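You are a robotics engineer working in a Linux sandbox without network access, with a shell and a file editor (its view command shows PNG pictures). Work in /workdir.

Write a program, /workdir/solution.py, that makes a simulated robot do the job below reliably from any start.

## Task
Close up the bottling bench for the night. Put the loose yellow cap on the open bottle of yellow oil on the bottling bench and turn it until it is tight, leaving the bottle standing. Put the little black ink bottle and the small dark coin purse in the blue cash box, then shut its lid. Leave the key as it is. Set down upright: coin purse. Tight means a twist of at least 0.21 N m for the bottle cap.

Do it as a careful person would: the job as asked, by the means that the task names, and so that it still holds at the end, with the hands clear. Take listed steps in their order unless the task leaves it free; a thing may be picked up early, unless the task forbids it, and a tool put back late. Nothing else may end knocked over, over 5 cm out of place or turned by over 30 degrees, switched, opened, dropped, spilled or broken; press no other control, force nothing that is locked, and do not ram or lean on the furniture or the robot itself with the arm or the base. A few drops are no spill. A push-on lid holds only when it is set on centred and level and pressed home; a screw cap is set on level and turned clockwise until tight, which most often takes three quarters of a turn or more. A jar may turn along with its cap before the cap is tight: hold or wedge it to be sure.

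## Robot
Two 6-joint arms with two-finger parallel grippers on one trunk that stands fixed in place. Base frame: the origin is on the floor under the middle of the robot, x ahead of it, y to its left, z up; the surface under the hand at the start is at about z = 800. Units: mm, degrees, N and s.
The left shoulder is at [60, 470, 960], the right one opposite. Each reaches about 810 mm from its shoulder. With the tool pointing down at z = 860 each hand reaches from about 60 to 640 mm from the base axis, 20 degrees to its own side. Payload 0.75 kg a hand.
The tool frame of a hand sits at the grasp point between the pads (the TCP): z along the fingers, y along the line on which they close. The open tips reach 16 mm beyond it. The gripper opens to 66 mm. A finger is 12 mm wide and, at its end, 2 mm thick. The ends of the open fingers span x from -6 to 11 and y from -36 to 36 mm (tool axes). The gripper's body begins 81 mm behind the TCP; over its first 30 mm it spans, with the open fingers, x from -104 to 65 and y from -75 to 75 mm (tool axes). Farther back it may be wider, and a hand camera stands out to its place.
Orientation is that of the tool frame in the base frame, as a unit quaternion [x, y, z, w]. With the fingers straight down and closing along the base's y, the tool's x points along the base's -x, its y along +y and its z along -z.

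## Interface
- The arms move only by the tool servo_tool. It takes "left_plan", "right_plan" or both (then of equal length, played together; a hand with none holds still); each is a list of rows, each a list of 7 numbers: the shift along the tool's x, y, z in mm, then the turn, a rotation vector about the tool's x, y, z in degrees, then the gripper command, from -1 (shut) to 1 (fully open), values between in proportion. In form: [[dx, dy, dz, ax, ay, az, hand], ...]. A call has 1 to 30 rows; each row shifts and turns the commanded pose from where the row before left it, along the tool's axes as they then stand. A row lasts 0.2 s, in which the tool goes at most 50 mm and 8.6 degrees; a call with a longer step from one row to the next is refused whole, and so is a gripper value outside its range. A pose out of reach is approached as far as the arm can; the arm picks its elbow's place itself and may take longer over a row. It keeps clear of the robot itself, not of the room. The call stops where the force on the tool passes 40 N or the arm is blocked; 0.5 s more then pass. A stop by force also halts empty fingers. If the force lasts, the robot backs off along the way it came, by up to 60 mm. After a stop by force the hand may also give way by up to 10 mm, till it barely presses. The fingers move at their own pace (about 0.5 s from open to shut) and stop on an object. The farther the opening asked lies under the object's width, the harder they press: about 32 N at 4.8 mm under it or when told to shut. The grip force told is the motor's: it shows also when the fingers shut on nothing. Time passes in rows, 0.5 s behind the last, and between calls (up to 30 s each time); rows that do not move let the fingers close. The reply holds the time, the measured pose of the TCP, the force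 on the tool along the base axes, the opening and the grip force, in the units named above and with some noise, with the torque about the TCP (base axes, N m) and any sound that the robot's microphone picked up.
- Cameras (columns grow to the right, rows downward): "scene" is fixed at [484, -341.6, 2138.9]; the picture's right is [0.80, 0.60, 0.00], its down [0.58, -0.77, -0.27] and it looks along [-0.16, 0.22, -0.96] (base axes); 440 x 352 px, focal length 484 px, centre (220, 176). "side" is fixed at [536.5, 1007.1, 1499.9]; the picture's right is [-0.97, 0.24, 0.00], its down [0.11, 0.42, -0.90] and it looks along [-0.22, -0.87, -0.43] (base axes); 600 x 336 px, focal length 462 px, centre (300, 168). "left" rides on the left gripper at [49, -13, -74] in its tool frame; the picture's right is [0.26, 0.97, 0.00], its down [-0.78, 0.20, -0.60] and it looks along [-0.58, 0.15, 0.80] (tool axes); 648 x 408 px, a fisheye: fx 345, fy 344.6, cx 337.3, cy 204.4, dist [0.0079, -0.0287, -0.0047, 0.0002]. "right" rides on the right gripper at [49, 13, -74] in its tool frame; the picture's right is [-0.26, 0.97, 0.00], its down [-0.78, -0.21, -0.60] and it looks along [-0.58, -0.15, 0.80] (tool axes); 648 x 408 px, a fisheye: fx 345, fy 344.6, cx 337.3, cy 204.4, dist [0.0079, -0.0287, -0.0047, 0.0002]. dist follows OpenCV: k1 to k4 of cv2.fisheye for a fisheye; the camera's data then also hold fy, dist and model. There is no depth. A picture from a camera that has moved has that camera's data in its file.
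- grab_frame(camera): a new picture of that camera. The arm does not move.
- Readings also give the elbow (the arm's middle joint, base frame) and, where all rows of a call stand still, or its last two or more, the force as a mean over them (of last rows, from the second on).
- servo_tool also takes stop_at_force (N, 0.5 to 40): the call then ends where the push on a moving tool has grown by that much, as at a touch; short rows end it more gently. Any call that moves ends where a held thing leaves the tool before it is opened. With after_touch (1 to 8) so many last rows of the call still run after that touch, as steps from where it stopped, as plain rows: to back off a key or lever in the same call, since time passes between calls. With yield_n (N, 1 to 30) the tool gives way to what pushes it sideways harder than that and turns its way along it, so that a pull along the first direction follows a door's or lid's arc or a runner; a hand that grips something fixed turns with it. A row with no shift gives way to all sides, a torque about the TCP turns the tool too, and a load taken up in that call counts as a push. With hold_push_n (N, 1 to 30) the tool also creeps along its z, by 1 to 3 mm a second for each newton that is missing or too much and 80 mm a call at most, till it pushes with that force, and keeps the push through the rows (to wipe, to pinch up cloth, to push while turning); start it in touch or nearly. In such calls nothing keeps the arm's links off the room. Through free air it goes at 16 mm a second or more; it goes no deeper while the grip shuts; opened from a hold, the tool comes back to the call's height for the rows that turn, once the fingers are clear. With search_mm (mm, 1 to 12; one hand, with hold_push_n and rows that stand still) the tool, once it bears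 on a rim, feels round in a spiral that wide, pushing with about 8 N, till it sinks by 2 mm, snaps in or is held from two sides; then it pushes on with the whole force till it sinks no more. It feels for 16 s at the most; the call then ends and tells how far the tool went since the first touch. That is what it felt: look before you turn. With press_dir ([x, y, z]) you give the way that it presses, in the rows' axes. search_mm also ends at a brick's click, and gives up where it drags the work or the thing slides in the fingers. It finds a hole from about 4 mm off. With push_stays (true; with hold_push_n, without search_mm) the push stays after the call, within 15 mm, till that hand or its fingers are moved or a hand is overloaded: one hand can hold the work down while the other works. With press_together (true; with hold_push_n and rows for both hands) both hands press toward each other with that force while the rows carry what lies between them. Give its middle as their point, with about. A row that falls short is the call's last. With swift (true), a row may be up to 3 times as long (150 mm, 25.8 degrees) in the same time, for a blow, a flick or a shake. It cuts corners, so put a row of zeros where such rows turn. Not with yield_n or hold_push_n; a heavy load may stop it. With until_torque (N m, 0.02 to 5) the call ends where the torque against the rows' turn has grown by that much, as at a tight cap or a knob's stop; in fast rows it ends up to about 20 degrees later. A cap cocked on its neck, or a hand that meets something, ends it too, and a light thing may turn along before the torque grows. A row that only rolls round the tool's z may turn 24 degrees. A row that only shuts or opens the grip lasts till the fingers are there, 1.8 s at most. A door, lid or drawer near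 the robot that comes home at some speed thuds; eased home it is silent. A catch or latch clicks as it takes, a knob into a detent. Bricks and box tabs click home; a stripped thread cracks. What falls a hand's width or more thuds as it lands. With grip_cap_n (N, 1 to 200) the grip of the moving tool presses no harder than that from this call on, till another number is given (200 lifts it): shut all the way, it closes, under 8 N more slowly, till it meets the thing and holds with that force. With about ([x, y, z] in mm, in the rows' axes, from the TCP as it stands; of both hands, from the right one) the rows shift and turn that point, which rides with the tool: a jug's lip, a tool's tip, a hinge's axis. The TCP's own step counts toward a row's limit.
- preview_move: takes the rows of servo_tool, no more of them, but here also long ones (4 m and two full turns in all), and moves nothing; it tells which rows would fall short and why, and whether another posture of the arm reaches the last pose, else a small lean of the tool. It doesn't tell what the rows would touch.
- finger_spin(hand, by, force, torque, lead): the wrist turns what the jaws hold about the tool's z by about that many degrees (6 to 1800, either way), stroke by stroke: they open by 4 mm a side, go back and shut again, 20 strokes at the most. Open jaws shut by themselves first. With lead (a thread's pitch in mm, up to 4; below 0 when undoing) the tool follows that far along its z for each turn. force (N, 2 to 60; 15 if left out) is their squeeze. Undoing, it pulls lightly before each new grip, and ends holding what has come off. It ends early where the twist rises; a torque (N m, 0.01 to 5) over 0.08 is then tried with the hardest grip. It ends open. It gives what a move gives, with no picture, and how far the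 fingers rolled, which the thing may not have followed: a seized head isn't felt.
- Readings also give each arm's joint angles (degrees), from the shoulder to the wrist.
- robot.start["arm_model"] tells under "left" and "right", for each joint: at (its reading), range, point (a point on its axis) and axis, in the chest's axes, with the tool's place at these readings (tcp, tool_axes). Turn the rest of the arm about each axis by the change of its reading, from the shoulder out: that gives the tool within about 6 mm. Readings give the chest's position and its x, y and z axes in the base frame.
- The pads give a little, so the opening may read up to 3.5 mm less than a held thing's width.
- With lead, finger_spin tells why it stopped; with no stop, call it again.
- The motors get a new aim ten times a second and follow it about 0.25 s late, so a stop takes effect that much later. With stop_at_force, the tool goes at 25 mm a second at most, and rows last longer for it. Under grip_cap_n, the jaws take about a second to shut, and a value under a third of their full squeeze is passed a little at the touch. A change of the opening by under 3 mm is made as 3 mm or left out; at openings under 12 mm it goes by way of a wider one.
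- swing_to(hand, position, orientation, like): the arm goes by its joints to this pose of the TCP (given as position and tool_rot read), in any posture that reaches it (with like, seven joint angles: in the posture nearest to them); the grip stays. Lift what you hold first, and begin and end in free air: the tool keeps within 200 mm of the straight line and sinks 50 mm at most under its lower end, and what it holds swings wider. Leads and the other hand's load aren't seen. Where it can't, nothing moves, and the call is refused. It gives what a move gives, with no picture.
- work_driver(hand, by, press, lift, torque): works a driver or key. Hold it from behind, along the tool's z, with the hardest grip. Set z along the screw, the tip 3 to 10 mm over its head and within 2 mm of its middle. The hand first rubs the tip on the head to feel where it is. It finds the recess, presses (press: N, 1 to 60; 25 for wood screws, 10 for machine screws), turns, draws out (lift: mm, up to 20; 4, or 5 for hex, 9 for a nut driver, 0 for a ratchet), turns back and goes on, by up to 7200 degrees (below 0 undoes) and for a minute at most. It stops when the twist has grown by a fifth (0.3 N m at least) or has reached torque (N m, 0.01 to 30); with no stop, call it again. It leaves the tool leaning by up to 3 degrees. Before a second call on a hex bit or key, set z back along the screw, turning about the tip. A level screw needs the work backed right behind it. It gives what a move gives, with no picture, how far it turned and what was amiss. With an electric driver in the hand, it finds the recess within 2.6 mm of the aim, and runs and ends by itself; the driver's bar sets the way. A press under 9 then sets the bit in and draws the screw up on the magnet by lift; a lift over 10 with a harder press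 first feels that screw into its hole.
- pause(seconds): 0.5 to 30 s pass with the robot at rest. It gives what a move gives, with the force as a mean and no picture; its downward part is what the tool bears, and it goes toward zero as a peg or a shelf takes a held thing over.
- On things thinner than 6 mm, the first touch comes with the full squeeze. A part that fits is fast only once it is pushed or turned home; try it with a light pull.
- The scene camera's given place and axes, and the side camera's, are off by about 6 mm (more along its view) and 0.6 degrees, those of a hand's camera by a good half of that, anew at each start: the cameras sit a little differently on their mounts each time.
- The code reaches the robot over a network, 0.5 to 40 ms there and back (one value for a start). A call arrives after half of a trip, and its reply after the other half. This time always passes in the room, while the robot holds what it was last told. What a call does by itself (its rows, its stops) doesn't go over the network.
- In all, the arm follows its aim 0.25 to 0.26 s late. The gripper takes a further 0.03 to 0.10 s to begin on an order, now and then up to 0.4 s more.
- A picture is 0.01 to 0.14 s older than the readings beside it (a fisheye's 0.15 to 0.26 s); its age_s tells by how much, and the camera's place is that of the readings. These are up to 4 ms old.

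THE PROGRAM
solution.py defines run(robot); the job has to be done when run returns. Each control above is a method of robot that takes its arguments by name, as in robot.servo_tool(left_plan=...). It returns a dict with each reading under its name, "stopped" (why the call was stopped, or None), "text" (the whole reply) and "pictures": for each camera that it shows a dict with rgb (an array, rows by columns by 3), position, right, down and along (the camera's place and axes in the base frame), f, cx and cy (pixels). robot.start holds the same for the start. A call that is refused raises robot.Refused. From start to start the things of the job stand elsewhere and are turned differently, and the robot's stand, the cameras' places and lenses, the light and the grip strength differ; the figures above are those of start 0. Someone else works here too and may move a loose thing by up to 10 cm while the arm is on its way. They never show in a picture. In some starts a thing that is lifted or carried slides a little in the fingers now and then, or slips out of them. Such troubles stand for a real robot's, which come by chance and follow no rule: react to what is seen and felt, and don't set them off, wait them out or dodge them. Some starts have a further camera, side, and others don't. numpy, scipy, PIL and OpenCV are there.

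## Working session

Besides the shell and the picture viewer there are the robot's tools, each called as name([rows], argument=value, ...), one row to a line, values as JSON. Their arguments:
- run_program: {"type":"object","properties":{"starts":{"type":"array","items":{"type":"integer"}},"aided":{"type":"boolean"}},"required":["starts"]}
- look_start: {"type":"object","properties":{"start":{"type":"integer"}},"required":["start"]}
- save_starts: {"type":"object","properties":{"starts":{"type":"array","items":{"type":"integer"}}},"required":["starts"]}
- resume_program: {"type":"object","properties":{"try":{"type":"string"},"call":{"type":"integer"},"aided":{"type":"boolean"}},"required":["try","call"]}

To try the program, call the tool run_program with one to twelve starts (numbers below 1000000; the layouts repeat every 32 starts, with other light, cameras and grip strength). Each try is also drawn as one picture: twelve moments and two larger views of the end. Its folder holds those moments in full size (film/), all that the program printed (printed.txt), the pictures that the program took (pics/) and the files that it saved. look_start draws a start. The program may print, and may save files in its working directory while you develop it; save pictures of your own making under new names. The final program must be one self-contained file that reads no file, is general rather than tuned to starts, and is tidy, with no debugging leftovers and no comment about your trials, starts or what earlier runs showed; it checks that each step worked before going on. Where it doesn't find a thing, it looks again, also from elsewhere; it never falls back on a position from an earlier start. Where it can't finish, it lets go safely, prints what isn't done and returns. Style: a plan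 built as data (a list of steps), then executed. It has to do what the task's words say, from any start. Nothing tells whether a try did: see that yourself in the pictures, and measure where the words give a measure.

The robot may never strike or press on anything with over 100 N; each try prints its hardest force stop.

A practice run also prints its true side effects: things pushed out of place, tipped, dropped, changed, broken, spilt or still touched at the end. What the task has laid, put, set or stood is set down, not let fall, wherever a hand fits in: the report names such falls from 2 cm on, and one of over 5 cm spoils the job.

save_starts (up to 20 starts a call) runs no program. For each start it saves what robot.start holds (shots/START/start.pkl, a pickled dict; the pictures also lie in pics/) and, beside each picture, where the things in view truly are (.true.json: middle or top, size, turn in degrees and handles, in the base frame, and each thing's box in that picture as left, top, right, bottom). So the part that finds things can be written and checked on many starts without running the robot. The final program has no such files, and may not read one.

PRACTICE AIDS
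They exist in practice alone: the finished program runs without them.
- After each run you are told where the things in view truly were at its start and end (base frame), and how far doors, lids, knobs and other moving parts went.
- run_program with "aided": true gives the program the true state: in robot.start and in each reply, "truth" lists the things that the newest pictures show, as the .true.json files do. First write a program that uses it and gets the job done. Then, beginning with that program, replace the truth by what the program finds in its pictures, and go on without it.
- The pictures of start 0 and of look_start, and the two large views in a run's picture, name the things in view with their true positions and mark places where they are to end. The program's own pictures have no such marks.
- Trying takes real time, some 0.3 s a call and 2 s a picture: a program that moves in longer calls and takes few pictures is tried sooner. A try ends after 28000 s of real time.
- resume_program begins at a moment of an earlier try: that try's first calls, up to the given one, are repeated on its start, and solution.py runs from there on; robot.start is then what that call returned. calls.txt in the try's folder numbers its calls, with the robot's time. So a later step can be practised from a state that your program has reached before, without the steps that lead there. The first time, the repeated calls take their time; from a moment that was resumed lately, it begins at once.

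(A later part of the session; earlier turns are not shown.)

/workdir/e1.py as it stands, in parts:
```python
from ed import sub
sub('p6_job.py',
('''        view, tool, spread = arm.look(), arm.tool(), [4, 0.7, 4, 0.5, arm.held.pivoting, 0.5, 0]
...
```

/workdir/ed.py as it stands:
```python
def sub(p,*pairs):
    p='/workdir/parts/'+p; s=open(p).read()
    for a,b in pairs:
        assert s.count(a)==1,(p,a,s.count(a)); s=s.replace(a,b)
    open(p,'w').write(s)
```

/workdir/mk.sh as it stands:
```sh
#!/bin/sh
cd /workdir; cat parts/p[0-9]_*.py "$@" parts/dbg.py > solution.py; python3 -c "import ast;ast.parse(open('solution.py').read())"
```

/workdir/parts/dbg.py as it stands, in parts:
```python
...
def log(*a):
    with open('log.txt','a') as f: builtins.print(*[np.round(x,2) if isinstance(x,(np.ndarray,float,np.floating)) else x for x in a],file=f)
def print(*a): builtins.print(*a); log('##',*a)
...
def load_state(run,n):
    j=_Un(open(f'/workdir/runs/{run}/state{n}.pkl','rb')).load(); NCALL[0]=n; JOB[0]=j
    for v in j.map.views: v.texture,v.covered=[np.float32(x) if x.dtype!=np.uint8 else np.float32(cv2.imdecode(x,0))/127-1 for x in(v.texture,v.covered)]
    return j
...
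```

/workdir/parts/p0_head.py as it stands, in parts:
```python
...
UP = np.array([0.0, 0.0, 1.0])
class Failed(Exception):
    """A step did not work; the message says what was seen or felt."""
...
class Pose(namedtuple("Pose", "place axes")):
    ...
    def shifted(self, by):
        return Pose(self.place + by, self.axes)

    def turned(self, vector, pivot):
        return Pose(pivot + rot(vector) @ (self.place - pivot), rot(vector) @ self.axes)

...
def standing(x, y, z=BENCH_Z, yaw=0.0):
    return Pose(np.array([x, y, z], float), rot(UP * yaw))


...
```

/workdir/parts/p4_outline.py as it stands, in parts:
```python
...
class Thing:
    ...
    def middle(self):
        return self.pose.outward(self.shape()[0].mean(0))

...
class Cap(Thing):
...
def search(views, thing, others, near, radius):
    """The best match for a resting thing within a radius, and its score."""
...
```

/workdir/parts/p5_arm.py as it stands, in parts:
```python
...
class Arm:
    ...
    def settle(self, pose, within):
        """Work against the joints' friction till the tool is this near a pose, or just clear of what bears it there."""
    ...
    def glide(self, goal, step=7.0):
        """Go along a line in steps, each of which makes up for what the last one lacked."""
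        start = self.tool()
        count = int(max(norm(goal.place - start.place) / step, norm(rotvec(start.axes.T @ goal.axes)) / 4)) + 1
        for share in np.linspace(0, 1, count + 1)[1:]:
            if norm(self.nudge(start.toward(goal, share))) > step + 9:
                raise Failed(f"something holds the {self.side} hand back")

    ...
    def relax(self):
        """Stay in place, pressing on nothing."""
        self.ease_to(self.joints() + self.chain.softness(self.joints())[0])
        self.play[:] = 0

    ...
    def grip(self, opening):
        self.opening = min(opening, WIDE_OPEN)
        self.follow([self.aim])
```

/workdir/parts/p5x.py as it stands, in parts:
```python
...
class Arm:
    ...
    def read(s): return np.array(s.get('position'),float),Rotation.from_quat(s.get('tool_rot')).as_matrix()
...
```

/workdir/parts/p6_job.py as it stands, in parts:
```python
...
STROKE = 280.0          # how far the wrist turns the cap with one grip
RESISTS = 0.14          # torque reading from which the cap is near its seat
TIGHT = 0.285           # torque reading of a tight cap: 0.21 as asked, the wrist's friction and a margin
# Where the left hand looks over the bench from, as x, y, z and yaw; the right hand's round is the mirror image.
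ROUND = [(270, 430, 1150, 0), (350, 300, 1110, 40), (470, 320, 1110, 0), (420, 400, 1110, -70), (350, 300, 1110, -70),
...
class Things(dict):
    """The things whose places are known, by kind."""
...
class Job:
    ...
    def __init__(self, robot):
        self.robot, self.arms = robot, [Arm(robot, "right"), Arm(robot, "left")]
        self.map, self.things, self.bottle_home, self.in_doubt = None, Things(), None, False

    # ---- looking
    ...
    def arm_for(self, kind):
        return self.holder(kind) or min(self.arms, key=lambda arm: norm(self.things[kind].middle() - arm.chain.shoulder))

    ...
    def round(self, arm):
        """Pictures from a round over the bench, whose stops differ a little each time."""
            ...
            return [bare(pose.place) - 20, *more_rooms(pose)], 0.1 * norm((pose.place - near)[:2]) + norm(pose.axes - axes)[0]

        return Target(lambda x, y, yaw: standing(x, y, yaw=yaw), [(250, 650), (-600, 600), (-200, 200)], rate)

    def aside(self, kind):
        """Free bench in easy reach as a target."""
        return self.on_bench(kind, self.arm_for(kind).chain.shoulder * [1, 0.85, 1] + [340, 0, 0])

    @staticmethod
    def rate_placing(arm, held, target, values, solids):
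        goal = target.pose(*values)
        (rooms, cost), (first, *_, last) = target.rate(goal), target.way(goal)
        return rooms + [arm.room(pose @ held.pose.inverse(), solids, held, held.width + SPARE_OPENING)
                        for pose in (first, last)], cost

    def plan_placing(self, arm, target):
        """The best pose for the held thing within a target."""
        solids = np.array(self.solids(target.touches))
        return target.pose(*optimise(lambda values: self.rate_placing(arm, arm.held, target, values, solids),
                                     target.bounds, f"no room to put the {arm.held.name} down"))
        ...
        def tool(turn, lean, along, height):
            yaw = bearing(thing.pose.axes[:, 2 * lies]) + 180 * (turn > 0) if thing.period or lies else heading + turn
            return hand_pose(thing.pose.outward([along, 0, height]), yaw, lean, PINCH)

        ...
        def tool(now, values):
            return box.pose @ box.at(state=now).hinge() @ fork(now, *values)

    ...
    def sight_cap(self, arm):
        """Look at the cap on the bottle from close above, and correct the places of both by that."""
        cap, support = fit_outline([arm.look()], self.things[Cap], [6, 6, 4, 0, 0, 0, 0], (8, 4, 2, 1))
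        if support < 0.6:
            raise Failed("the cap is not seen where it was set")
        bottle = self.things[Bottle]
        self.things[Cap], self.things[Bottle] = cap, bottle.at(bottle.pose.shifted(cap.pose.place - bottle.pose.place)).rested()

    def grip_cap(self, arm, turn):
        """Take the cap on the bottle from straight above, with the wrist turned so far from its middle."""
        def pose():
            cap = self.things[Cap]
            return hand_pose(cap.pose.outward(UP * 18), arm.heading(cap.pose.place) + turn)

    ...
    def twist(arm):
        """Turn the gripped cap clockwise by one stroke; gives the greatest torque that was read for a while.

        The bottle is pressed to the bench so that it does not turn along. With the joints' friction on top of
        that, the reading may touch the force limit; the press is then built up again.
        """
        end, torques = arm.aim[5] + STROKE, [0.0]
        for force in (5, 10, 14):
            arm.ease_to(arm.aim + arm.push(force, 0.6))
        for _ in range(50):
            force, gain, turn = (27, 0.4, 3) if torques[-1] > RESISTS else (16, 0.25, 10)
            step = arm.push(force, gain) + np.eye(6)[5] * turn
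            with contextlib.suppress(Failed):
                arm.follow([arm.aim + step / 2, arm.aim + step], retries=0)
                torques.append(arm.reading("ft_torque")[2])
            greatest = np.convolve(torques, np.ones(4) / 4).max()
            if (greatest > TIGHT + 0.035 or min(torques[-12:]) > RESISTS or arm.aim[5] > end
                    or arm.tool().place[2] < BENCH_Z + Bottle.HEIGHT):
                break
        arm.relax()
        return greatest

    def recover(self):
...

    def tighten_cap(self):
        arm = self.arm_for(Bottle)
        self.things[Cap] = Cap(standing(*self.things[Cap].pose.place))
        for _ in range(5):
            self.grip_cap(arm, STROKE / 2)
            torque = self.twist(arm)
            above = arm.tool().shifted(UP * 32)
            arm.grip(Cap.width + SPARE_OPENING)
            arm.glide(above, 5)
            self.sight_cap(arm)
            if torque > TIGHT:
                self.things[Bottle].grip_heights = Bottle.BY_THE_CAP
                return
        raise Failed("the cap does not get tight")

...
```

```bash
cd /workdir && cat > t38.py <<'E'
import re,glob,sys,numpy as np
for d in sorted(sum([glob.glob('runs/'+a+'*') for a in sys.argv[1:]],[])):
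    L=open(d+'/log.txt').read().split('\n'); S=[[]]
    for l in L:
        if 'twist/relax' in l: S.append([])
        elif '/twist' in l: m=re.search(r'J6 (\S+) .*Tz (\S+)',l); S[-1].append(float(m[2]))
    if len(S)<3: continue
    free=np.mean(S[0][5:]); pk=[np.convolve(s,np.ones(4)/4).max() for s in S[1:-1]]
    print(d[5:],'free %.3f sd %.3f'%(free,np.std(S[0][5:])),np.round(pk,3),'net %.3f'%(max(pk)-free),end=' | ' )
    print()
E
python3 t38.py 028 029 03
```

```text
028_start75 free 0.069 sd 0.022 [0.328] net 0.259 | 
028_start76 free 0.069 sd 0.017 [0.298] net 0.228 | 
028_start77 free 0.078 sd 0.029 [0.328] net 0.250 | 
028_start78 free 0.071 sd 0.021 [0.322] net 0.251 | 
029_start79 free 0.069 sd 0.020 [0.32] net 0.251 | 
029_start81 free 0.058 sd 0.022 [0.318] net 0.260 | 
029_start82 free 0.065 sd 0.024 [0.312] net 0.248 | 
029_start83 free 0.067 sd 0.015 [0.318] net 0.251 | 
030_start84 free 0.053 sd 0.019 [0.33] net 0.277 | 
030_start85 free 0.066 sd 0.021 [0.335] net 0.269 | 
030_start86 free 0.079 sd 0.032 [0.34] net 0.261 | 
030_start87 free 0.063 sd 0.024 [0.338] net 0.274 | 
031_start88 free 0.073 sd 0.019 [0.33] net 0.257 | 
031_start89 free 0.061 sd 0.020 [0.312] net 0.251 | 
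031_start90 free 0.069 sd 0.025 [0.328] net 0.259 | 
031_start91 free 0.054 sd 0.020 [0.322] net 0.269 | 
032_start101 free 0.071 sd 0.026 [0.32] net 0.249 | 
032_start92 free 0.065 sd 0.026 [0.325] net 0.260 | 
032_start95 free 0.078 sd 0.026 [0.322] net 0.245 | 
032_start96 free 0.063 sd 0.020 [0.345] net 0.282 | 
033_start123 free 0.049 sd 0.028 [0.312] net 0.264 | 
033_start124 free 0.071 sd 0.023 [0.362] net 0.291 | 
033_start125 free 0.059 sd 0.029 [0.328] net 0.268 | 
033_start133 free 0.067 sd 0.025 [0.298] net 0.231 | 
034_start104 free 0.093 sd 0.038 [0.328] net 0.234 | 
034_start105 free 0.070 sd 0.021 [0.315] net 0.245 | 
034_start123 free 0.057 sd 0.022 [0.302] net 0.246 | 
035_start128 free 0.067 sd 0.025 [0.32] net 0.253 | 
035_start130 free 0.075 sd 0.019 [0.305] net 0.230 | 
035_start131 free 0.070 sd 0.015 [0.32] net 0.250 | 
035_start132 free 0.060 sd 0.018 [0.325] net 0.265 | 
035_start134 free 0.077 sd 0.021 [0.285] net 0.208 | 
```

```bash
cd /workdir && python3 - <<'E'
from ed import sub
sub('p6_job.py',
('''TIGHT = 0.285           # torque reading of a tight cap: 0.21 as asked, the wrist's friction and a margin
''','''TIGHT = 0.28            # torque reading of a tight cap: 0.21 as asked, and the wrist's friction
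'''),
('TIGHT + 0.035','TIGHT + 0.04'),
('''    def tighten_cap(self):
        arm = self.arm_for(Bottle)
''','''    def tighten_cap(self):
        """Turn the cap stroke by stroke; one that is only just tight gets another stroke."""
        arm, torque = self.arm_for(Bottle), 0.0
'''),
('''        for _ in range(5):
            self.grip_cap(arm, STROKE / 2)
            torque = self.twist(arm)
''','''        for margin in (0.03, 0.03, 0.015, 0.005, 0):
            self.grip_cap(arm, STROKE / 2)
            torque = max(torque, self.twist(arm))
'''),
('if torque > TIGHT:','if torque > TIGHT + margin:'))
E
./mk.sh
```

```text
(no output)
```

run_program(starts=[134,135,136,137,138])

```text
start 134: the program ran to its end; ended at 675 s after 406 calls; force stops 0; side effects: none; picture: runs/037_start134/film.png
truly, at the start (base frame, mm): oil bottle middle [389.0, -364.0, 912.0], turned 81.0 degrees; coin purse middle [373.0, 120.0, 832.0], turned 7.0 degrees; cash box top [444.0, -43.0, 804.0], turned -91.0 degrees; ink bottle middle [550.0, 180.0, 824.0], turned -90.0 degrees; cash box lid middle [531.0, -44.0, 945.0], turned to 76.0 degrees (shut 0.0, open 105.0); cash box key middle [355.0, -46.0, 830.0], turned to 90.0 degrees (shut 0.0, open 90.0); cash box middle [445.0, -43.0, 829.0], turned -91.0 degrees; bottle cap middle [470.0, -350.0, 807.0], turned -90.0 degrees; lid middle [550.0, 180.0, 845.0], turned -90.0 degrees
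truly, at the end (base frame, mm): oil bottle middle [387.0, -364.0, 912.0], turned 63.0 degrees; coin purse middle [421.0, 17.0, 836.0], turned 158.0 degrees; cash box top [444.0, -43.0, 804.0], turned -91.0 degrees; ink bottle middle [436.0, -38.0, 828.0], turned 19.0 degrees; cash box lid middle [443.0, -43.0, 877.0], turned to -0.0 degrees (shut 0.0, open 105.0); bottle cap middle [387.0, -364.0, 1020.0], turned 145.0 degrees
truly, parts that move: cash box lid turns from 0 (shut) to 105 (open) degrees: 76 at the start, -0 to 76 on the way, -0 at the end; cash box key turns from 0 (shut) to 90 (open) degrees: 90 at the start, 90 to 90 on the way, 90 at the end; plus key slides from 0 (shut) to 2 (open) mm: -0 at the start, -0 to -0 on the way, -0 at the end; minus key slides from 0 (shut) to 2 (open) mm: -0 at the start, -0 to -0 on the way, -0 at the end; ink pad lid turns from 0 (shut) to 150 (open) degrees: -0 at the start, -0 to -0 on the way, -0 at the end; equals key slides from 0 (shut) to 2 (open) mm: -0 at the start, -0 to -0 on the way, -0 at the end; kitchen scale tare button slides from 0 (shut) to 2 (open) mm: -0 at the start, -0 to -0 on the way, -0 at the end; times key slides from 0 (shut) to 2 (open) mm: -0 at the start, -0 to -0 on the way, -0 at the end
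The bench is closed up.

start 135: the program ran to its end; ended at 874 s after 569 calls; force stops 0; side effects: none; picture: runs/037_start135/film.png
truly, at the start (base frame, mm): oil bottle middle [499.0, -218.0, 912.0], turned 98.0 degrees; coin purse middle [367.0, 262.0, 832.0], turned -45.0 degrees; cash box top [412.0, -23.0, 804.0], turned 78.0 degrees; ink bottle middle [500.0, 230.0, 824.0], turned -90.0 degrees; cash box lid middle [327.0, -5.0, 945.0], turned to 76.0 degrees (shut 0.0, open 105.0); cash box middle [412.0, -23.0, 829.0], turned 78.0 degrees; bottle cap middle [420.0, -300.0, 807.0], turned -90.0 degrees; cash box key middle [500.0, -37.0, 830.0], turned to 90.0 degrees (shut 0.0, open 90.0); lid middle [500.0, 230.0, 845.0], turned -90.0 degrees; clear key middle [592.0, 66.0, 817.0], slid to -0.0 (shut 0.0, open 2.0); 0 key middle [592.0, 42.0, 817.0], slid to -0.0 (shut 0.0, open 2.0); equals key middle [592.0, 18.0, 817.0], slid to -0.0 (shut 0.0, open 2.0)
truly, at the end (base frame, mm): oil bottle middle [499.0, -218.0, 912.0], turned 108.0 degrees; coin purse middle [397.0, 18.0, 836.0], turned 28.0 degrees; ink bottle middle [469.0, 19.0, 828.0], turned 100.0 degrees; cash box lid middle [414.0, -24.0, 877.0], turned to -0.0 degrees (shut 0.0, open 105.0); bottle cap middle [499.0, -218.0, 1020.0], turned -49.0 degrees; bottle cap middle [640.0, 420.0, 1020.0], turned 30.0 degrees
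truly, parts that move: cash box lid turns from 0 (shut) to 105 (open) degrees: 76 at the start, -0 to 105 on the way, -0 at the end; cash box key turns from 0 (shut) to 90 (open) degrees: 90 at the start, 90 to 90 on the way, 90 at the end; clear key slides from 0 (shut) to 2 (open) mm: -0 at the start, -0 to -0 on the way, -0 at the end; 0 key slides from 0 (shut) to 2 (open) mm: -0 at the start, -0 to -0 on the way, -0 at the end; equals key slides from 0 (shut) to 2 (open) mm: -0 at the start, -0 to -0 on the way, -0 at the end; ink pad lid turns from 0 (shut) to 150 (open) degrees: -0 at the start, -0 to -0 on the way, -0 at the end; kitchen scale tare button slides from 0 (shut) to 2 (open) mm: -0 at the start, -0 to -0 on the way, -0 at the end; 1 key slides from 0 (shut) to 2 (open) mm: -0 at the start, -0 to -0 on the way, -0 at the end
The bench is closed up.

start 136: the program ran to its end; ended at 789 s after 486 calls; force stops 0; side effects: none; picture: runs/037_start136/film.png
truly, at the start (base frame, mm): oil bottle middle [344.0, -317.0, 912.0], turned 52.0 degrees; coin purse middle [478.0, 302.0, 832.0], turned -151.0 degrees; cash box top [389.0, 49.0, 804.0], turned 10.0 degrees; ink bottle middle [500.0, 230.0, 824.0], turned -90.0 degrees; cash box lid middle [375.0, 134.0, 945.0], turned to 76.0 degrees (shut 0.0, open 105.0); cash box key middle [408.0, -38.0, 830.0], turned to 90.0 degrees (shut 0.0, open 90.0); cash box middle [389.0, 49.0, 829.0], turned 10.0 degrees; lid middle [500.0, 230.0, 845.0], turned -90.0 degrees; bottle cap middle [420.0, -300.0, 807.0], turned -90.0 degrees
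truly, at the end (base frame, mm): oil bottle middle [347.0, -317.0, 912.0], turned 46.0 degrees; coin purse middle [361.0, 36.0, 836.0], turned -43.0 degrees; ink bottle middle [439.0, 47.0, 828.0], turned -166.0 degrees; cash box lid middle [389.0, 48.0, 877.0], turned to -0.0 degrees (shut 0.0, open 105.0); bottle cap middle [347.0, -317.0, 1020.0], turned 158.0 degrees; bottle cap middle [640.0, 420.0, 1020.0], turned 30.0 degrees
truly, parts that move: cash box lid turns from 0 (shut) to 105 (open) degrees: 76 at the start, -0 to 105 on the way, -0 at the end; cash box key turns from 0 (shut) to 90 (open) degrees: 90 at the start, 90 to 90 on the way, 90 at the end; ink pad lid turns from 0 (shut) to 150 (open) degrees: -0 at the start, -0 to -0 on the way, -0 at the end; clear key slides from 0 (shut) to 2 (open) mm: -0 at the start, -0 to -0 on the way, -0 at the end; kitchen scale tare button slides from 0 (shut) to 2 (open) mm: -0 at the start, -0 to -0 on the way, -0 at the end; 1 key slides from 0 (shut) to 2 (open) mm: -0 at the start, -0 to -0 on the way, -0 at the end; 4 key slides from 0 (shut) to 2 (open) mm: -0 at the start, -0 to -0 on the way, -0 at the end; 0 key slides from 0 (shut) to 2 (open) mm: -0 at the start, -0 to -0 on the way, -0 at the end
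The bench is closed up.

start 137: the program ran to its end; ended at 706 s after 448 calls; force stops 0; side effects: none; picture: runs/037_start137/film.png
truly, at the start (base frame, mm): oil bottle middle [380.0, -243.0, 912.0], turned -117.0 degrees; coin purse middle [488.0, 334.0, 832.0], turned -44.0 degrees; cash box top [489.0, 81.0, 804.0], turned 81.0 degrees; ink bottle middle [550.0, 280.0, 824.0], turned -90.0 degrees; cash box lid middle [404.0, 95.0, 945.0], turned to 76.0 degrees (shut 0.0, open 105.0); cash box middle [489.0, 81.0, 829.0], turned 81.0 degrees; lid middle [550.0, 280.0, 845.0], turned -90.0 degrees; cash box key middle [577.0, 71.0, 830.0], turned to 90.0 degrees (shut 0.0, open 90.0); bottle cap middle [470.0, -250.0, 807.0], turned -90.0 degrees
truly, at the end (base frame, mm): oil bottle middle [377.0, -241.0, 912.0], turned -127.0 degrees; coin purse middle [493.0, 144.0, 836.0], turned -126.0 degrees; cash box top [489.0, 81.0, 804.0], turned 81.0 degrees; ink bottle middle [472.0, 76.0, 828.0], turned 80.0 degrees; cash box lid middle [490.0, 81.0, 877.0], turned to -0.0 degrees (shut 0.0, open 105.0); bottle cap middle [377.0, -241.0, 1020.0], turned 147.0 degrees
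truly, parts that move: cash box lid turns from 0 (shut) to 105 (open) degrees: 76 at the start, -0 to 105 on the way, -0 at the end; cash box key turns from 0 (shut) to 90 (open) degrees: 90 at the start, 90 to 90 on the way, 90 at the end; kitchen scale tare button slides from 0 (shut) to 2 (open) mm: -0 at the start, -0 to -0 on the way, -0 at the end; clear key slides from 0 (shut) to 2 (open) mm: -0 at the start, -0 to -0 on the way, -0 at the end; 1 key slides from 0 (shut) to 2 (open) mm: -0 at the start, -0 to -0 on the way, -0 at the end; 0 key slides from 0 (shut) to 2 (open) mm: -0 at the start, -0 to -0 on the way, -0 at the end; 4 key slides from 0 (shut) to 2 (open) mm: -0 at the start, -0 to -0 on the way, -0 at the end; ink pad lid turns from 0 (shut) to 150 (open) degrees: -0 at the start, -0 to -0 on the way, -0 at the end
The bench is closed up.

start 138: the program ran to its end; ended at 685 s after 423 calls; force stops 1, the hardest at 40 N; side effects: none; picture: runs/037_start138/film.png
truly, at the start (base frame, mm): oil bottle middle [492.0, -329.0, 912.0], turned 77.0 degrees; coin purse middle [351.0, 323.0, 832.0], turned -96.0 degrees; cash box top [401.0, -12.0, 804.0], turned -127.0 degrees; ink bottle middle [500.0, 230.0, 824.0], turned -90.0 degrees; cash box lid middle [470.0, -65.0, 945.0], turned to 76.0 degrees (shut 0.0, open 105.0); cash box key middle [328.0, 39.0, 830.0], turned to 90.0 degrees (shut 0.0, open 90.0); cash box middle [401.0, -12.0, 829.0], turned -127.0 degrees; lid middle [500.0, 230.0, 845.0], turned -90.0 degrees; bottle cap middle [420.0, -300.0, 807.0], turned -90.0 degrees; clear key middle [592.0, 66.0, 817.0], slid to -0.0 (shut 0.0, open 2.0)
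truly, at the end (base frame, mm): oil bottle middle [490.0, -332.0, 912.0], turned 30.0 degrees; coin purse middle [350.0, -50.0, 836.0], turned -32.0 degrees; cash box top [401.0, -13.0, 804.0], turned -127.0 degrees; ink bottle middle [409.0, 33.0, 828.0], turned 12.0 degrees; cash box lid middle [400.0, -12.0, 877.0], turned to -0.0 degrees (shut 0.0, open 105.0); bottle cap middle [490.0, -332.0, 1020.0], turned -20.0 degrees; bottle cap middle [640.0, 420.0, 1020.0], turned 30.0 degrees
truly, parts that move: cash box lid turns from 0 (shut) to 105 (open) degrees: 76 at the start, -0 to 76 on the way, -0 at the end; cash box key turns from 0 (shut) to 90 (open) degrees: 90 at the start, 90 to 90 on the way, 90 at the end; clear key slides from 0 (shut) to 2 (open) mm: -0 at the start, -0 to -0 on the way, -0 at the end; ink pad lid turns from 0 (shut) to 150 (open) degrees: -0 at the start, -0 to -0 on the way, -0 at the end; kitchen scale tare button slides from 0 (shut) to 2 (open) mm: -0 at the start, -0 to -0 on the way, -0 at the end; 1 key slides from 0 (shut) to 2 (open) mm: -0 at the start, -0 to -0 on the way, -0 at the end; 0 key slides from 0 (shut) to 2 (open) mm: -0 at the start, -0 to -0 on the way, -0 at the end; 4 key slides from 0 (shut) to 2 (open) mm: -0 at the start, -0 to -0 on the way, -0 at the end
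The bench is closed up.
```

```bash
cd /workdir && python3 t38.py 037; cat > t39.py <<'E'
import re,glob,sys,numpy as np
for d in sorted(sum([glob.glob('runs/'+a+'*') for a in sys.argv[1:]],[])):
    L=open(d+'/log.txt').read().split('\n'); T={}; S=[]
    for l in L:
        for n,v in re.findall(r'(oil|cap)\[(-?\d+ -?\d+ -?\d+ -?\d+ -?\d+)\]',l): T[n]=np.array(v.split(),float)
        if '/twist' in l and 'cap' in T: m=re.search(r'J6 (\S+) .*Tz (\S+)',l); S.append((T['cap'][3]-T['oil'][3],float(m[2])))
    S=np.array(S); a=np.unwrap(S[:,0],period=360); a-=a[-1]
    print(d[5:],' '.join('%d:%02d'%(x,round(100*t)) for x,t in zip(a,S[:,1]) if x<75))
E
python3 t39.py 026 027 028 034
```

```text
037_start134 free 0.069 sd 0.026 [0.32] net 0.251 | 
037_start135 free 0.087 sd 0.019 [0.325] net 0.238 | 
037_start136 free 0.102 sd 0.027 [0.345] net 0.243 | 
037_start137 free 0.084 sd 0.030 [0.335] net 0.251 | 
037_start138 free 0.076 sd 0.025 [0.335] net 0.259 | 
026_start70 74:02 64:09 54:09 45:09 35:07 26:09 17:07 8:21 7:19 5:21 3:24 1:33 1:36 0:35 0:29
026_start71 70:10 69:01 70:05 70:06 60:10 49:09 39:10 29:08 19:09 13:12 7:27 7:29 4:22 4:26 2:32 2:-5 1:02 1:01 1:05 1:20 1:31 1:37 0:-5 0:03 0:-2 0:08 0:25 0:18 0:31 -1:30 -1:28 0:31 0:35 0:37 0:30
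026_start93 73:08 73:05 73:01 73:-2 63:08 53:09 43:06 33:05 23:07 14:13 7:27 6:29 4:28 3:27 2:27 1:31 1:-9 1:-1 1:-3 1:-3 0:23 0:22 1:28 1:32 0:32 0:28 0:30
026_start94 72:09 61:07 51:10 41:09 31:05 22:05 15:12 10:21 9:25 7:17 5:29 3:32 3:33 2:32 1:35 0:34
027_start66 67:11 57:09 47:08 37:08 27:07 18:06 12:16 10:17 7:23 6:28 3:25 3:24 3:25 2:28 1:23 1:24 2:26 2:29 2:05 2:00 2:-3 2:26 1:35 -1:36 0:37
027_start67 71:04 61:09 61:-1 61:06 61:00 51:07 41:04 31:07 21:09 13:14 5:27 3:31 1:34 0:33 0:33
027_start73 69:11 60:12 60:00 60:-2 60:00 50:04 40:06 30:04 21:10 13:12 6:21 5:26 4:26 2:22 1:30 1:29 0:28 0:36 0:32 0:32
027_start74 67:07 57:06 57:-1 57:-1 58:-8 48:10 39:11 29:07 19:05 11:15 8:26 6:23 4:30 2:25 1:30 1:28 0:32 0:37 0:34
028_start75 71:07 61:07 61:-3 61:02 61:00 51:03 42:09 32:10 22:03 15:15 12:13 5:24 3:27 2:37 1:35 0:32
028_start76 66:06 66:-3 66:06 66:-9 57:07 47:04 37:09 27:07 18:08 10:18 8:21 5:27 3:32 2:20 2:24 1:26 1:29 1:22 0:31 1:35 0:31
028_start77 70:05 60:07 61:01 61:-1 61:-5 51:10 41:09 31:06 21:12 12:20 9:23 6:27 3:33 1:34 0:37
028_start78 74:11 64:07 64:00 64:01 64:-3 54:04 44:07 34:08 24:05 15:11 8:24 5:25 3:27 0:32 1:32 0:35 0:30
034_start104 71:09 61:00 61:00 61:01 61:01 51:09 42:11 31:09 21:10 12:23 9:23 6:26 3:28 2:33 0:38 0:32
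034_start105 69:07 58:08 58:03 58:-1 59:05 49:10 39:13 29:09 19:04 9:20 7:22 6:28 5:25 4:31 2:27 2:33 1:32 1:32 0:29 0:29 0:28
034_start123 68:03 68:06 68:-1 68:-1 59:-1 49:03 39:07 30:05 20:05 13:14 9:16 6:26 4:28 3:26 3:33 3:29 3:32 2:27 2:26 0:27 1:34 0:32
```

```bash
cd /workdir && grep -B1 "STEP tighten" runs/037_start137/log.txt; N=$(grep -B1 "STEP tighten" runs/037_start137/log.txt | head -1 | awk '{print $2}'); cat > parts/exp12.py <<E


def run(robot):
    j=load_state('037_start137',$N); a=j.arms[0]
    j.things[Cap] = Cap(standing(*j.things[Cap].pose.place))
    j.grip_cap(a,140); p=a.tool(); c=j.things[Cap].middle(); q=p.turned([9,0,0],c).shifted(UP*1.5); a.glide(q,2); a.settle(q,1)
    try: print(j.twist(a))
    except Failed as e: print(e)
    a.grip(45); a.glide(a.tool().shifted(UP*32),5); j.sight_cap(a)
E
./mk.sh parts/exp12.py
```

```text
  saved 109
STEP tighten_cap 
```

resume_program(try="037_start137", call=109, aided=true)

```text
start 137: the program crashed; ended at 257 s after 59 calls; force stops 0; side effects: none; picture: runs/038_start137/film.png
truly, at the start (base frame, mm): oil bottle middle [380.0, -243.0, 912.0], turned -117.0 degrees; coin purse middle [488.0, 334.0, 832.0], turned -44.0 degrees; cash box top [489.0, 81.0, 804.0], turned 81.0 degrees; ink bottle middle [550.0, 280.0, 824.0], turned -90.0 degrees; cash box lid middle [404.0, 95.0, 945.0], turned to 76.0 degrees (shut 0.0, open 105.0); cash box middle [489.0, 81.0, 829.0], turned 81.0 degrees; lid middle [550.0, 280.0, 845.0], turned -90.0 degrees; cash box key middle [577.0, 71.0, 830.0], turned to 90.0 degrees (shut 0.0, open 90.0); bottle cap middle [470.0, -250.0, 807.0], turned -90.0 degrees
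truly, at the end (base frame, mm): oil bottle middle [379.0, -212.0, 912.0], turned -120.0 degrees; coin purse middle [488.0, 334.0, 832.0], turned -44.0 degrees; cash box top [489.0, 81.0, 804.0], turned 81.0 degrees; ink bottle middle [550.0, 280.0, 824.0], turned -90.0 degrees; cash box lid middle [404.0, 95.0, 945.0], turned to 76.0 degrees (shut 0.0, open 105.0); bottle cap middle [379.0, -212.0, 1021.0], turned -144.0 degrees; sponge middle [680.0, -300.0, 816.0]; index card middle [670.0, -80.0, 800.0], turned -81.0 degrees; cash box middle [489.0, 81.0, 829.0], turned 81.0 degrees; cash box key middle [577.0, 71.0, 830.0], turned to 90.0 degrees (shut 0.0, open 90.0)
truly, parts that move: cash box lid turns from 0 (shut) to 105 (open) degrees: 76 at the start, 76 to 76 on the way, 76 at the end; cash box key turns from 0 (shut) to 90 (open) degrees: 90 at the start, 90 to 90 on the way, 90 at the end; kitchen scale tare button slides from 0 (shut) to 2 (open) mm: -0 at the start, -0 to -0 on the way, -0 at the end; clear key slides from 0 (shut) to 2 (open) mm: -0 at the start, -0 to -0 on the way, -0 at the end; 1 key slides from 0 (shut) to 2 (open) mm: -0 at the start, -0 to -0 on the way, -0 at the end; 0 key slides from 0 (shut) to 2 (open) mm: -0 at the start, -0 to -0 on the way, -0 at the end; 4 key slides from 0 (shut) to 2 (open) mm: -0 at the start, -0 to -0 on the way, -0 at the end; ink pad lid turns from 0 (shut) to 150 (open) degrees: -0 at the start, -0 to -0 on the way, -0 at the end
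0.09
Traceback (most recent call last):
  File "solution.py", line 1810, in run
    try: _run(robot)
         ~~~~^^^^^^^
  File "solution.py", line 1729, in run
    a.grip(45); a.glide(a.tool().shifted(UP*32),5); j.sight_cap(a)
                                                    ~~~~~~~~~~~^^^
  File "solution.py", line 1501, in sight_cap
    raise Failed("the cap is not seen where it was set")
<run_path>.Failed: the cap is not seen where it was set
```

```bash
cd /workdir && tail -n +12 runs/038_start137/log.txt | cut -c1-170 | head -70
```

```text
121 r grip_cap/glide [ 390.1 -241.2 1035.5] lag [1 0 4] J6 -143 F [4 2 7] Tz 0.06 w 45.0 
122 r grip_cap/glide [ 390.1 -240.8 1034.1] lag [0 0 4] J6 -143 F [2 1 5] Tz 0.02 w 45.0 
123 r grip_cap/grip [ 390.7 -240.4 1034. ] lag [1 1 4] J6 -143 F [ 5  3 10] Tz -0.02 w 29.6 oil[382 -243 912 -117 0] cap[382 -243 1024 146 0]
124 r glide [ 392.  -244.5 1034.1] lag [ 3 -2 -4] J6 -144 F [12  7 10] Tz -0.03 w 29.8 oil[383 -245 912 -117 1] cap[384 -247 1024 146 2]
125 r glide [ 391.6 -241.8 1034.5] lag [ 4 -3 -4] J6 -146 F [12  6  7] Tz -0.01 w 29.8 oil[383 -238 913 -117 3] cap[383 -243 1025 146 4]
126 r glide [ 391.  -241.4 1034.6] lag [ 4 -2 -5] J6 -148 F [14  7  7] Tz 0.07 w 29.9 oil[381 -230 914 -118 6] cap[382 -242 1025 146 7]
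127 r twist [ 390.3 -239.2 1034.9] lag [1 0 0] J6 -148 F [8 5 8] Tz 0.03 w 30.1 oil[380 -227 914 -118 7] cap[382 -240 1025 146 7]
128 r twist [ 390.2 -239.1 1035.1] lag [ 1 -1  6] J6 -148 F [-9 -7  0] Tz -0.02 w 30.0 oil[380 -227 914 -117 7] cap[381 -240 1025 147 7]
129 r twist [ 390.1 -239.2 1035.2] lag [ 3  1 15] J6 -148 F [ 2  1 14] Tz -0.07 w 30.0 oil[380 -226 914 -117 7] cap[381 -240 1025 146 7]
130 r twist [ 390.6 -239.8 1035. ] lag [ 3  1 17] J6 -139 F [ 4  2 18] Tz 0.05 w 29.9 oil[380 -227 914 -117 7] cap[382 -240 1025 137 7]
131 r twist [ 390.4 -239.9 1034.8] lag [ 3  0 17] J6 -128 F [ 7  2 21] Tz 0.06 w 29.8 cap[382 -240 1025 127 7]
132 r twist [ 390.1 -239.6 1034.8] lag [ 2  1 16] J6 -118 F [ 4  2 18] Tz 0.09 w 29.8 cap[381 -240 1025 117 7]
133 r twist [ 390.2 -239.5 1034.7] lag [ 1  1 16] J6 -108 F [ 4  2 18] Tz 0.07 w 29.8 cap[381 -240 1025 107 7]
134 r twist [ 390.5 -240.  1034.6] lag [ 1  1 15] J6 -98 F [ 0 -1 15] Tz 0.06 w 29.8 oil[380 -227 914 -118 7] cap[382 -240 1024 97 7]
135 r twist [ 390.7 -240.1 1034.4] lag [ 1  1 16] J6 -88 F [-4 -2 13] Tz 0.0 w 29.8 cap[382 -240 1024 87 7]
136 r twist [ 390.9 -240.1 1034.1] lag [ 2  1 16] J6 -78 F [-2 -3 13] Tz 0.03 w 29.6 cap[382 -240 1024 76 7]
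137 r twist [ 391.  -240.3 1033.9] lag [ 2  1 16] J6 -69 F [-6 -4 10] Tz -0.06 w 29.6 cap[382 -241 1024 67 7]
138 r twist [ 390.9 -240.1 1033.3] lag [ 3  2 17] J6 -58 F [ 7  3 20] Tz 0.02 w 29.5 cap[382 -241 1024 57 7]
139 r twist [ 391.2 -240.8 1033.3] lag [ 2  1 17] J6 -48 F [ 2  0 18] Tz 0.07 w 29.5 cap[382 -241 1024 47 7]
140 r twist [ 391.5 -241.1 1033.1] lag [ 2  1 16] J6 -38 F [ 2  0 16] Tz 0.03 w 29.4 oil[380 -228 914 -118 7] cap[383 -242 1024 37 8]
141 r twist [ 392.3 -242.  1033.2] lag [ 3  0 17] J6 -28 F [ 2  0 17] Tz 0.08 w 29.4 oil[381 -228 914 -118 8] cap[383 -243 1024 27 8]
142 r twist [ 392.7 -242.5 1032.9] lag [ 3  0 16] J6 -18 F [-4 -3 12] Tz 0.0 w 29.5 cap[384 -243 1023 17 8]
143 r twist [ 393.3 -243.3 1032.7] lag [ 4  0 17] J6 -8 F [-3 -3 13] Tz 0.02 w 29.5 oil[381 -229 914 -118 8] cap[384 -244 1023 7 8]
144 r twist [ 393.5 -243.7 1032.5] lag [ 4  0 17] J6 2 F [ 3  0 18] Tz -0.01 w 29.5 oil[382 -229 914 -118 8] cap[385 -244 1023 -2 9]
145 r twist [ 393.5 -244.1 1032. ] lag [ 4 -1 16] J6 12 F [ 1 -1 16] Tz 0.04 w 29.5 cap[385 -245 1023 -13 9]
146 r twist [ 393.1 -244.3 1031.9] lag [ 3  0 16] J6 22 F [-2 -4 14] Tz 0.03 w 29.5 oil[381 -229 914 -118 8] cap[384 -245 1023 -22 9]
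147 r twist [ 393.4 -245.4 1031.8] lag [ 3 -1 16] J6 32 F [-2 -3 14] Tz 0.02 w 29.5 oil[382 -230 914 -118 9] cap[385 -246 1023 -33 9]
148 r twist [ 393.4 -245.3 1031.5] lag [ 3  0 16] J6 42 F [ 9  3 24] Tz 0.09 w 29.5 cap[384 -246 1023 -43 9]
149 r twist [ 393.6 -245.2 1031.5] lag [ 3  0 15] J6 52 F [ 1 -1 16] Tz 0.09 w 29.5 cap[385 -246 1023 -54 9]
150 r twist [ 393.6 -246.1 1031.4] lag [ 2 -1 15] J6 62 F [-4 -3 13] Tz 0.04 w 29.5 cap[385 -247 1022 -64 9]
151 r twist [ 393.6 -246.3 1031.2] lag [ 2 -1 15] J6 72 F [ 2 -2 15] Tz 0.07 w 29.5 cap[385 -247 1022 -74 10]
152 r twist [ 393.3 -246.3 1031.1] lag [ 2  0 15] J6 82 F [ 2 -1 17] Tz 0.06 w 29.6 oil[382 -230 914 -119 9] cap[384 -247 1022 -85 9]
153 r twist [ 392.9 -246.5 1031.1] lag [ 1  0 15] J6 92 F [-5 -4 13] Tz 0.09 w 29.5 oil[382 -231 914 -119 9] cap[384 -247 1022 -95 9]
154 r twist [ 392.6 -246.2 1030.9] lag [ 1  1 15] J6 102 F [ 0 -2 16] Tz 0.14 w 29.5 oil[381 -230 914 -119 9] cap[384 -247 1022 -105 9]
155 r twist [ 392.7 -245.6 1030.7] lag [ 1  2 15] J6 112 F [-3 -2 15] Tz 0.04 w 29.6 oil[382 -230 914 -120 9] cap[384 -247 1022 -115 9]
156 r twist [ 392.6 -245.7 1030.5] lag [ 1  2 14] J6 122 F [-1 -1 14] Tz 0.08 w 29.5 oil[382 -230 914 -121 9] cap[383 -247 1022 -125 9]
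157 r twist [ 392.8 -245.6 1030.5] lag [ 1  2 15] J6 132 F [-2 -2 13] Tz 0.04 w 29.5 cap[384 -247 1022 -136 9]
158 r twist [ 393.1 -245.6 1030.3] lag [ 1  3 15] J6 142 F [ 4  2 17] Tz 0.05 w 29.5 cap[384 -247 1022 -146 9]
159 r twist/relax [ 393.1 -245.7 1030.2] lag [ 0  0 -2] J6 142 F [-5 -2 -1] Tz -0.03 w 29.5 
## 0.09
160 r grip [ 392.8 -245.  1030.3] lag [-1  0 -2] J6 142 F [-6 -3 -5] Tz -0.06 w 44.5 oil[380 -225 914 -120 7] cap[380 -238 1022 -144 7]
161 r glide [ 392.8 -245.  1035. ] lag [-1  0 -3] J6 142 F [-8 -4 -7] Tz -0.03 w 44.5 oil[380 -213 912 -120 1] cap[381 -214 1021 -144 1]
162 r glide [ 393.2 -245.  1038.7] lag [ 0  0 -4] J6 142 F [-7 -4 -7] Tz -0.02 w 44.5 oil[379 -212 912 -120 0] cap[379 -212 1021 -144 0]
163 r glide [ 393.3 -245.3 1043. ] lag [ 0  0 -5] J6 142 F [-5 -3 -8] Tz -0.01 w 44.5 
164 r glide [ 393.5 -245.1 1044.7] lag [  1   0 -10] J6 142 F [ 0  0 -7] Tz -0.03 w 44.5 
165 r glide [ 393.  -245.1 1051.6] lag [  1   0 -11] J6 143 F [ 1  1 -8] Tz 0.0 w 44.5 
166 r glide [ 393.2 -244.9 1056.4] lag [  2   0 -13] J6 143 F [ 2  1 -9] Tz -0.02 w 44.5 
167 r glide [ 392.2 -245.6 1063. ] lag [  1   0 -12] J6 143 F [ 4  2 -6] Tz 0.02 w 44.5 
  fit 2 sight_cap bottle cap [ 391.  -242.3 1015.5] d [ 0.5 -1.5 -0.2] yaw 0 tilt 0.0 state 0.0 sup 0.01
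Traceback (most recent call last):
  File "solution.py", line 1810, in run
    try: _run(robot)
         ~~~~^^^^^^^
  File "solution.py", line 1729, in run
    a.grip(45); a.glide(a.tool().shifted(UP*32),5); j.sight_cap(a)
                                                    ~~~~~~~~~~~^^^
  File "solution.py", line 1501, in sight_cap
    raise Failed("the cap is not seen where it was set")
<run_path>.Failed: the cap is not seen where it was set

cpu 0.96
```

```bash
cd /workdir && python3 - <<'E'
from ed import sub
sub('p6_job.py',
('''TIGHT = 0.28            # torque reading of a tight cap: 0.21 as asked, and the wrist's friction
''','''TIGHT = 0.21            # twist of a tight cap
'''),
('''        self.map, self.things, self.bottle_home, self.in_doubt = None, Things(), None, False
''','''        self.map, self.things = None, Things()
        self.bottle_home = None     # where the bottle stood, if it had to be fetched
        self.torques = []           # the torque readings while the cap was turned
        self.in_doubt = False       # whether things may have changed since they were last seen
'''),
('''    @staticmethod
    def twist(arm):
        """Turn the gripped cap clockwise by one stroke; gives the greatest torque that was read for a while.
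''','''    def twist_reached(self):
        """The greatest torque that was read for a while, less that of the free turn, which holds the wrist's friction."""
        torques = np.array(self.torques)
        return np.convolve(torques, np.ones(4) / 4).max() - np.median(torques[torques < RESISTS])

    def twist(self, arm):
        """Turn the gripped cap clockwise by one stroke.
'''),
('''        end, torques = arm.aim[5] + STROKE, [0.0]
''','''        end, torques = arm.aim[5] + STROKE, self.torques
        torques.append(0.0)
'''),
('''            greatest = np.convolve(torques, np.ones(4) / 4).max()
            if (greatest > TIGHT + 0.04 or min''','''            if (self.twist_reached() > TIGHT + 0.045 or min'''),
('''        arm.relax()
        return greatest
''','''        arm.relax()
'''),
('''        arm, torque = self.arm_for(Bottle), 0.0
''','''        arm = self.arm_for(Bottle)
'''),
('''        for margin in (0.03, 0.03, 0.015, 0.005, 0):
            self.grip_cap(arm, STROKE / 2)
            torque = max(torque, self.twist(arm))
''','''        for margin in (0.03, 0.03, 0.02, 0.01, 0):
            self.grip_cap(arm, STROKE / 2)
            self.twist(arm)
'''),
('''            if torque > TIGHT + margin:
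''','''            if sum(torque < RESISTS for torque in self.torques) < 8:
                raise Failed("the cap jams at once, as a cocked one does")
            if self.twist_reached() > TIGHT + margin:
'''))
E
./mk.sh
```

```text
(no output)
```

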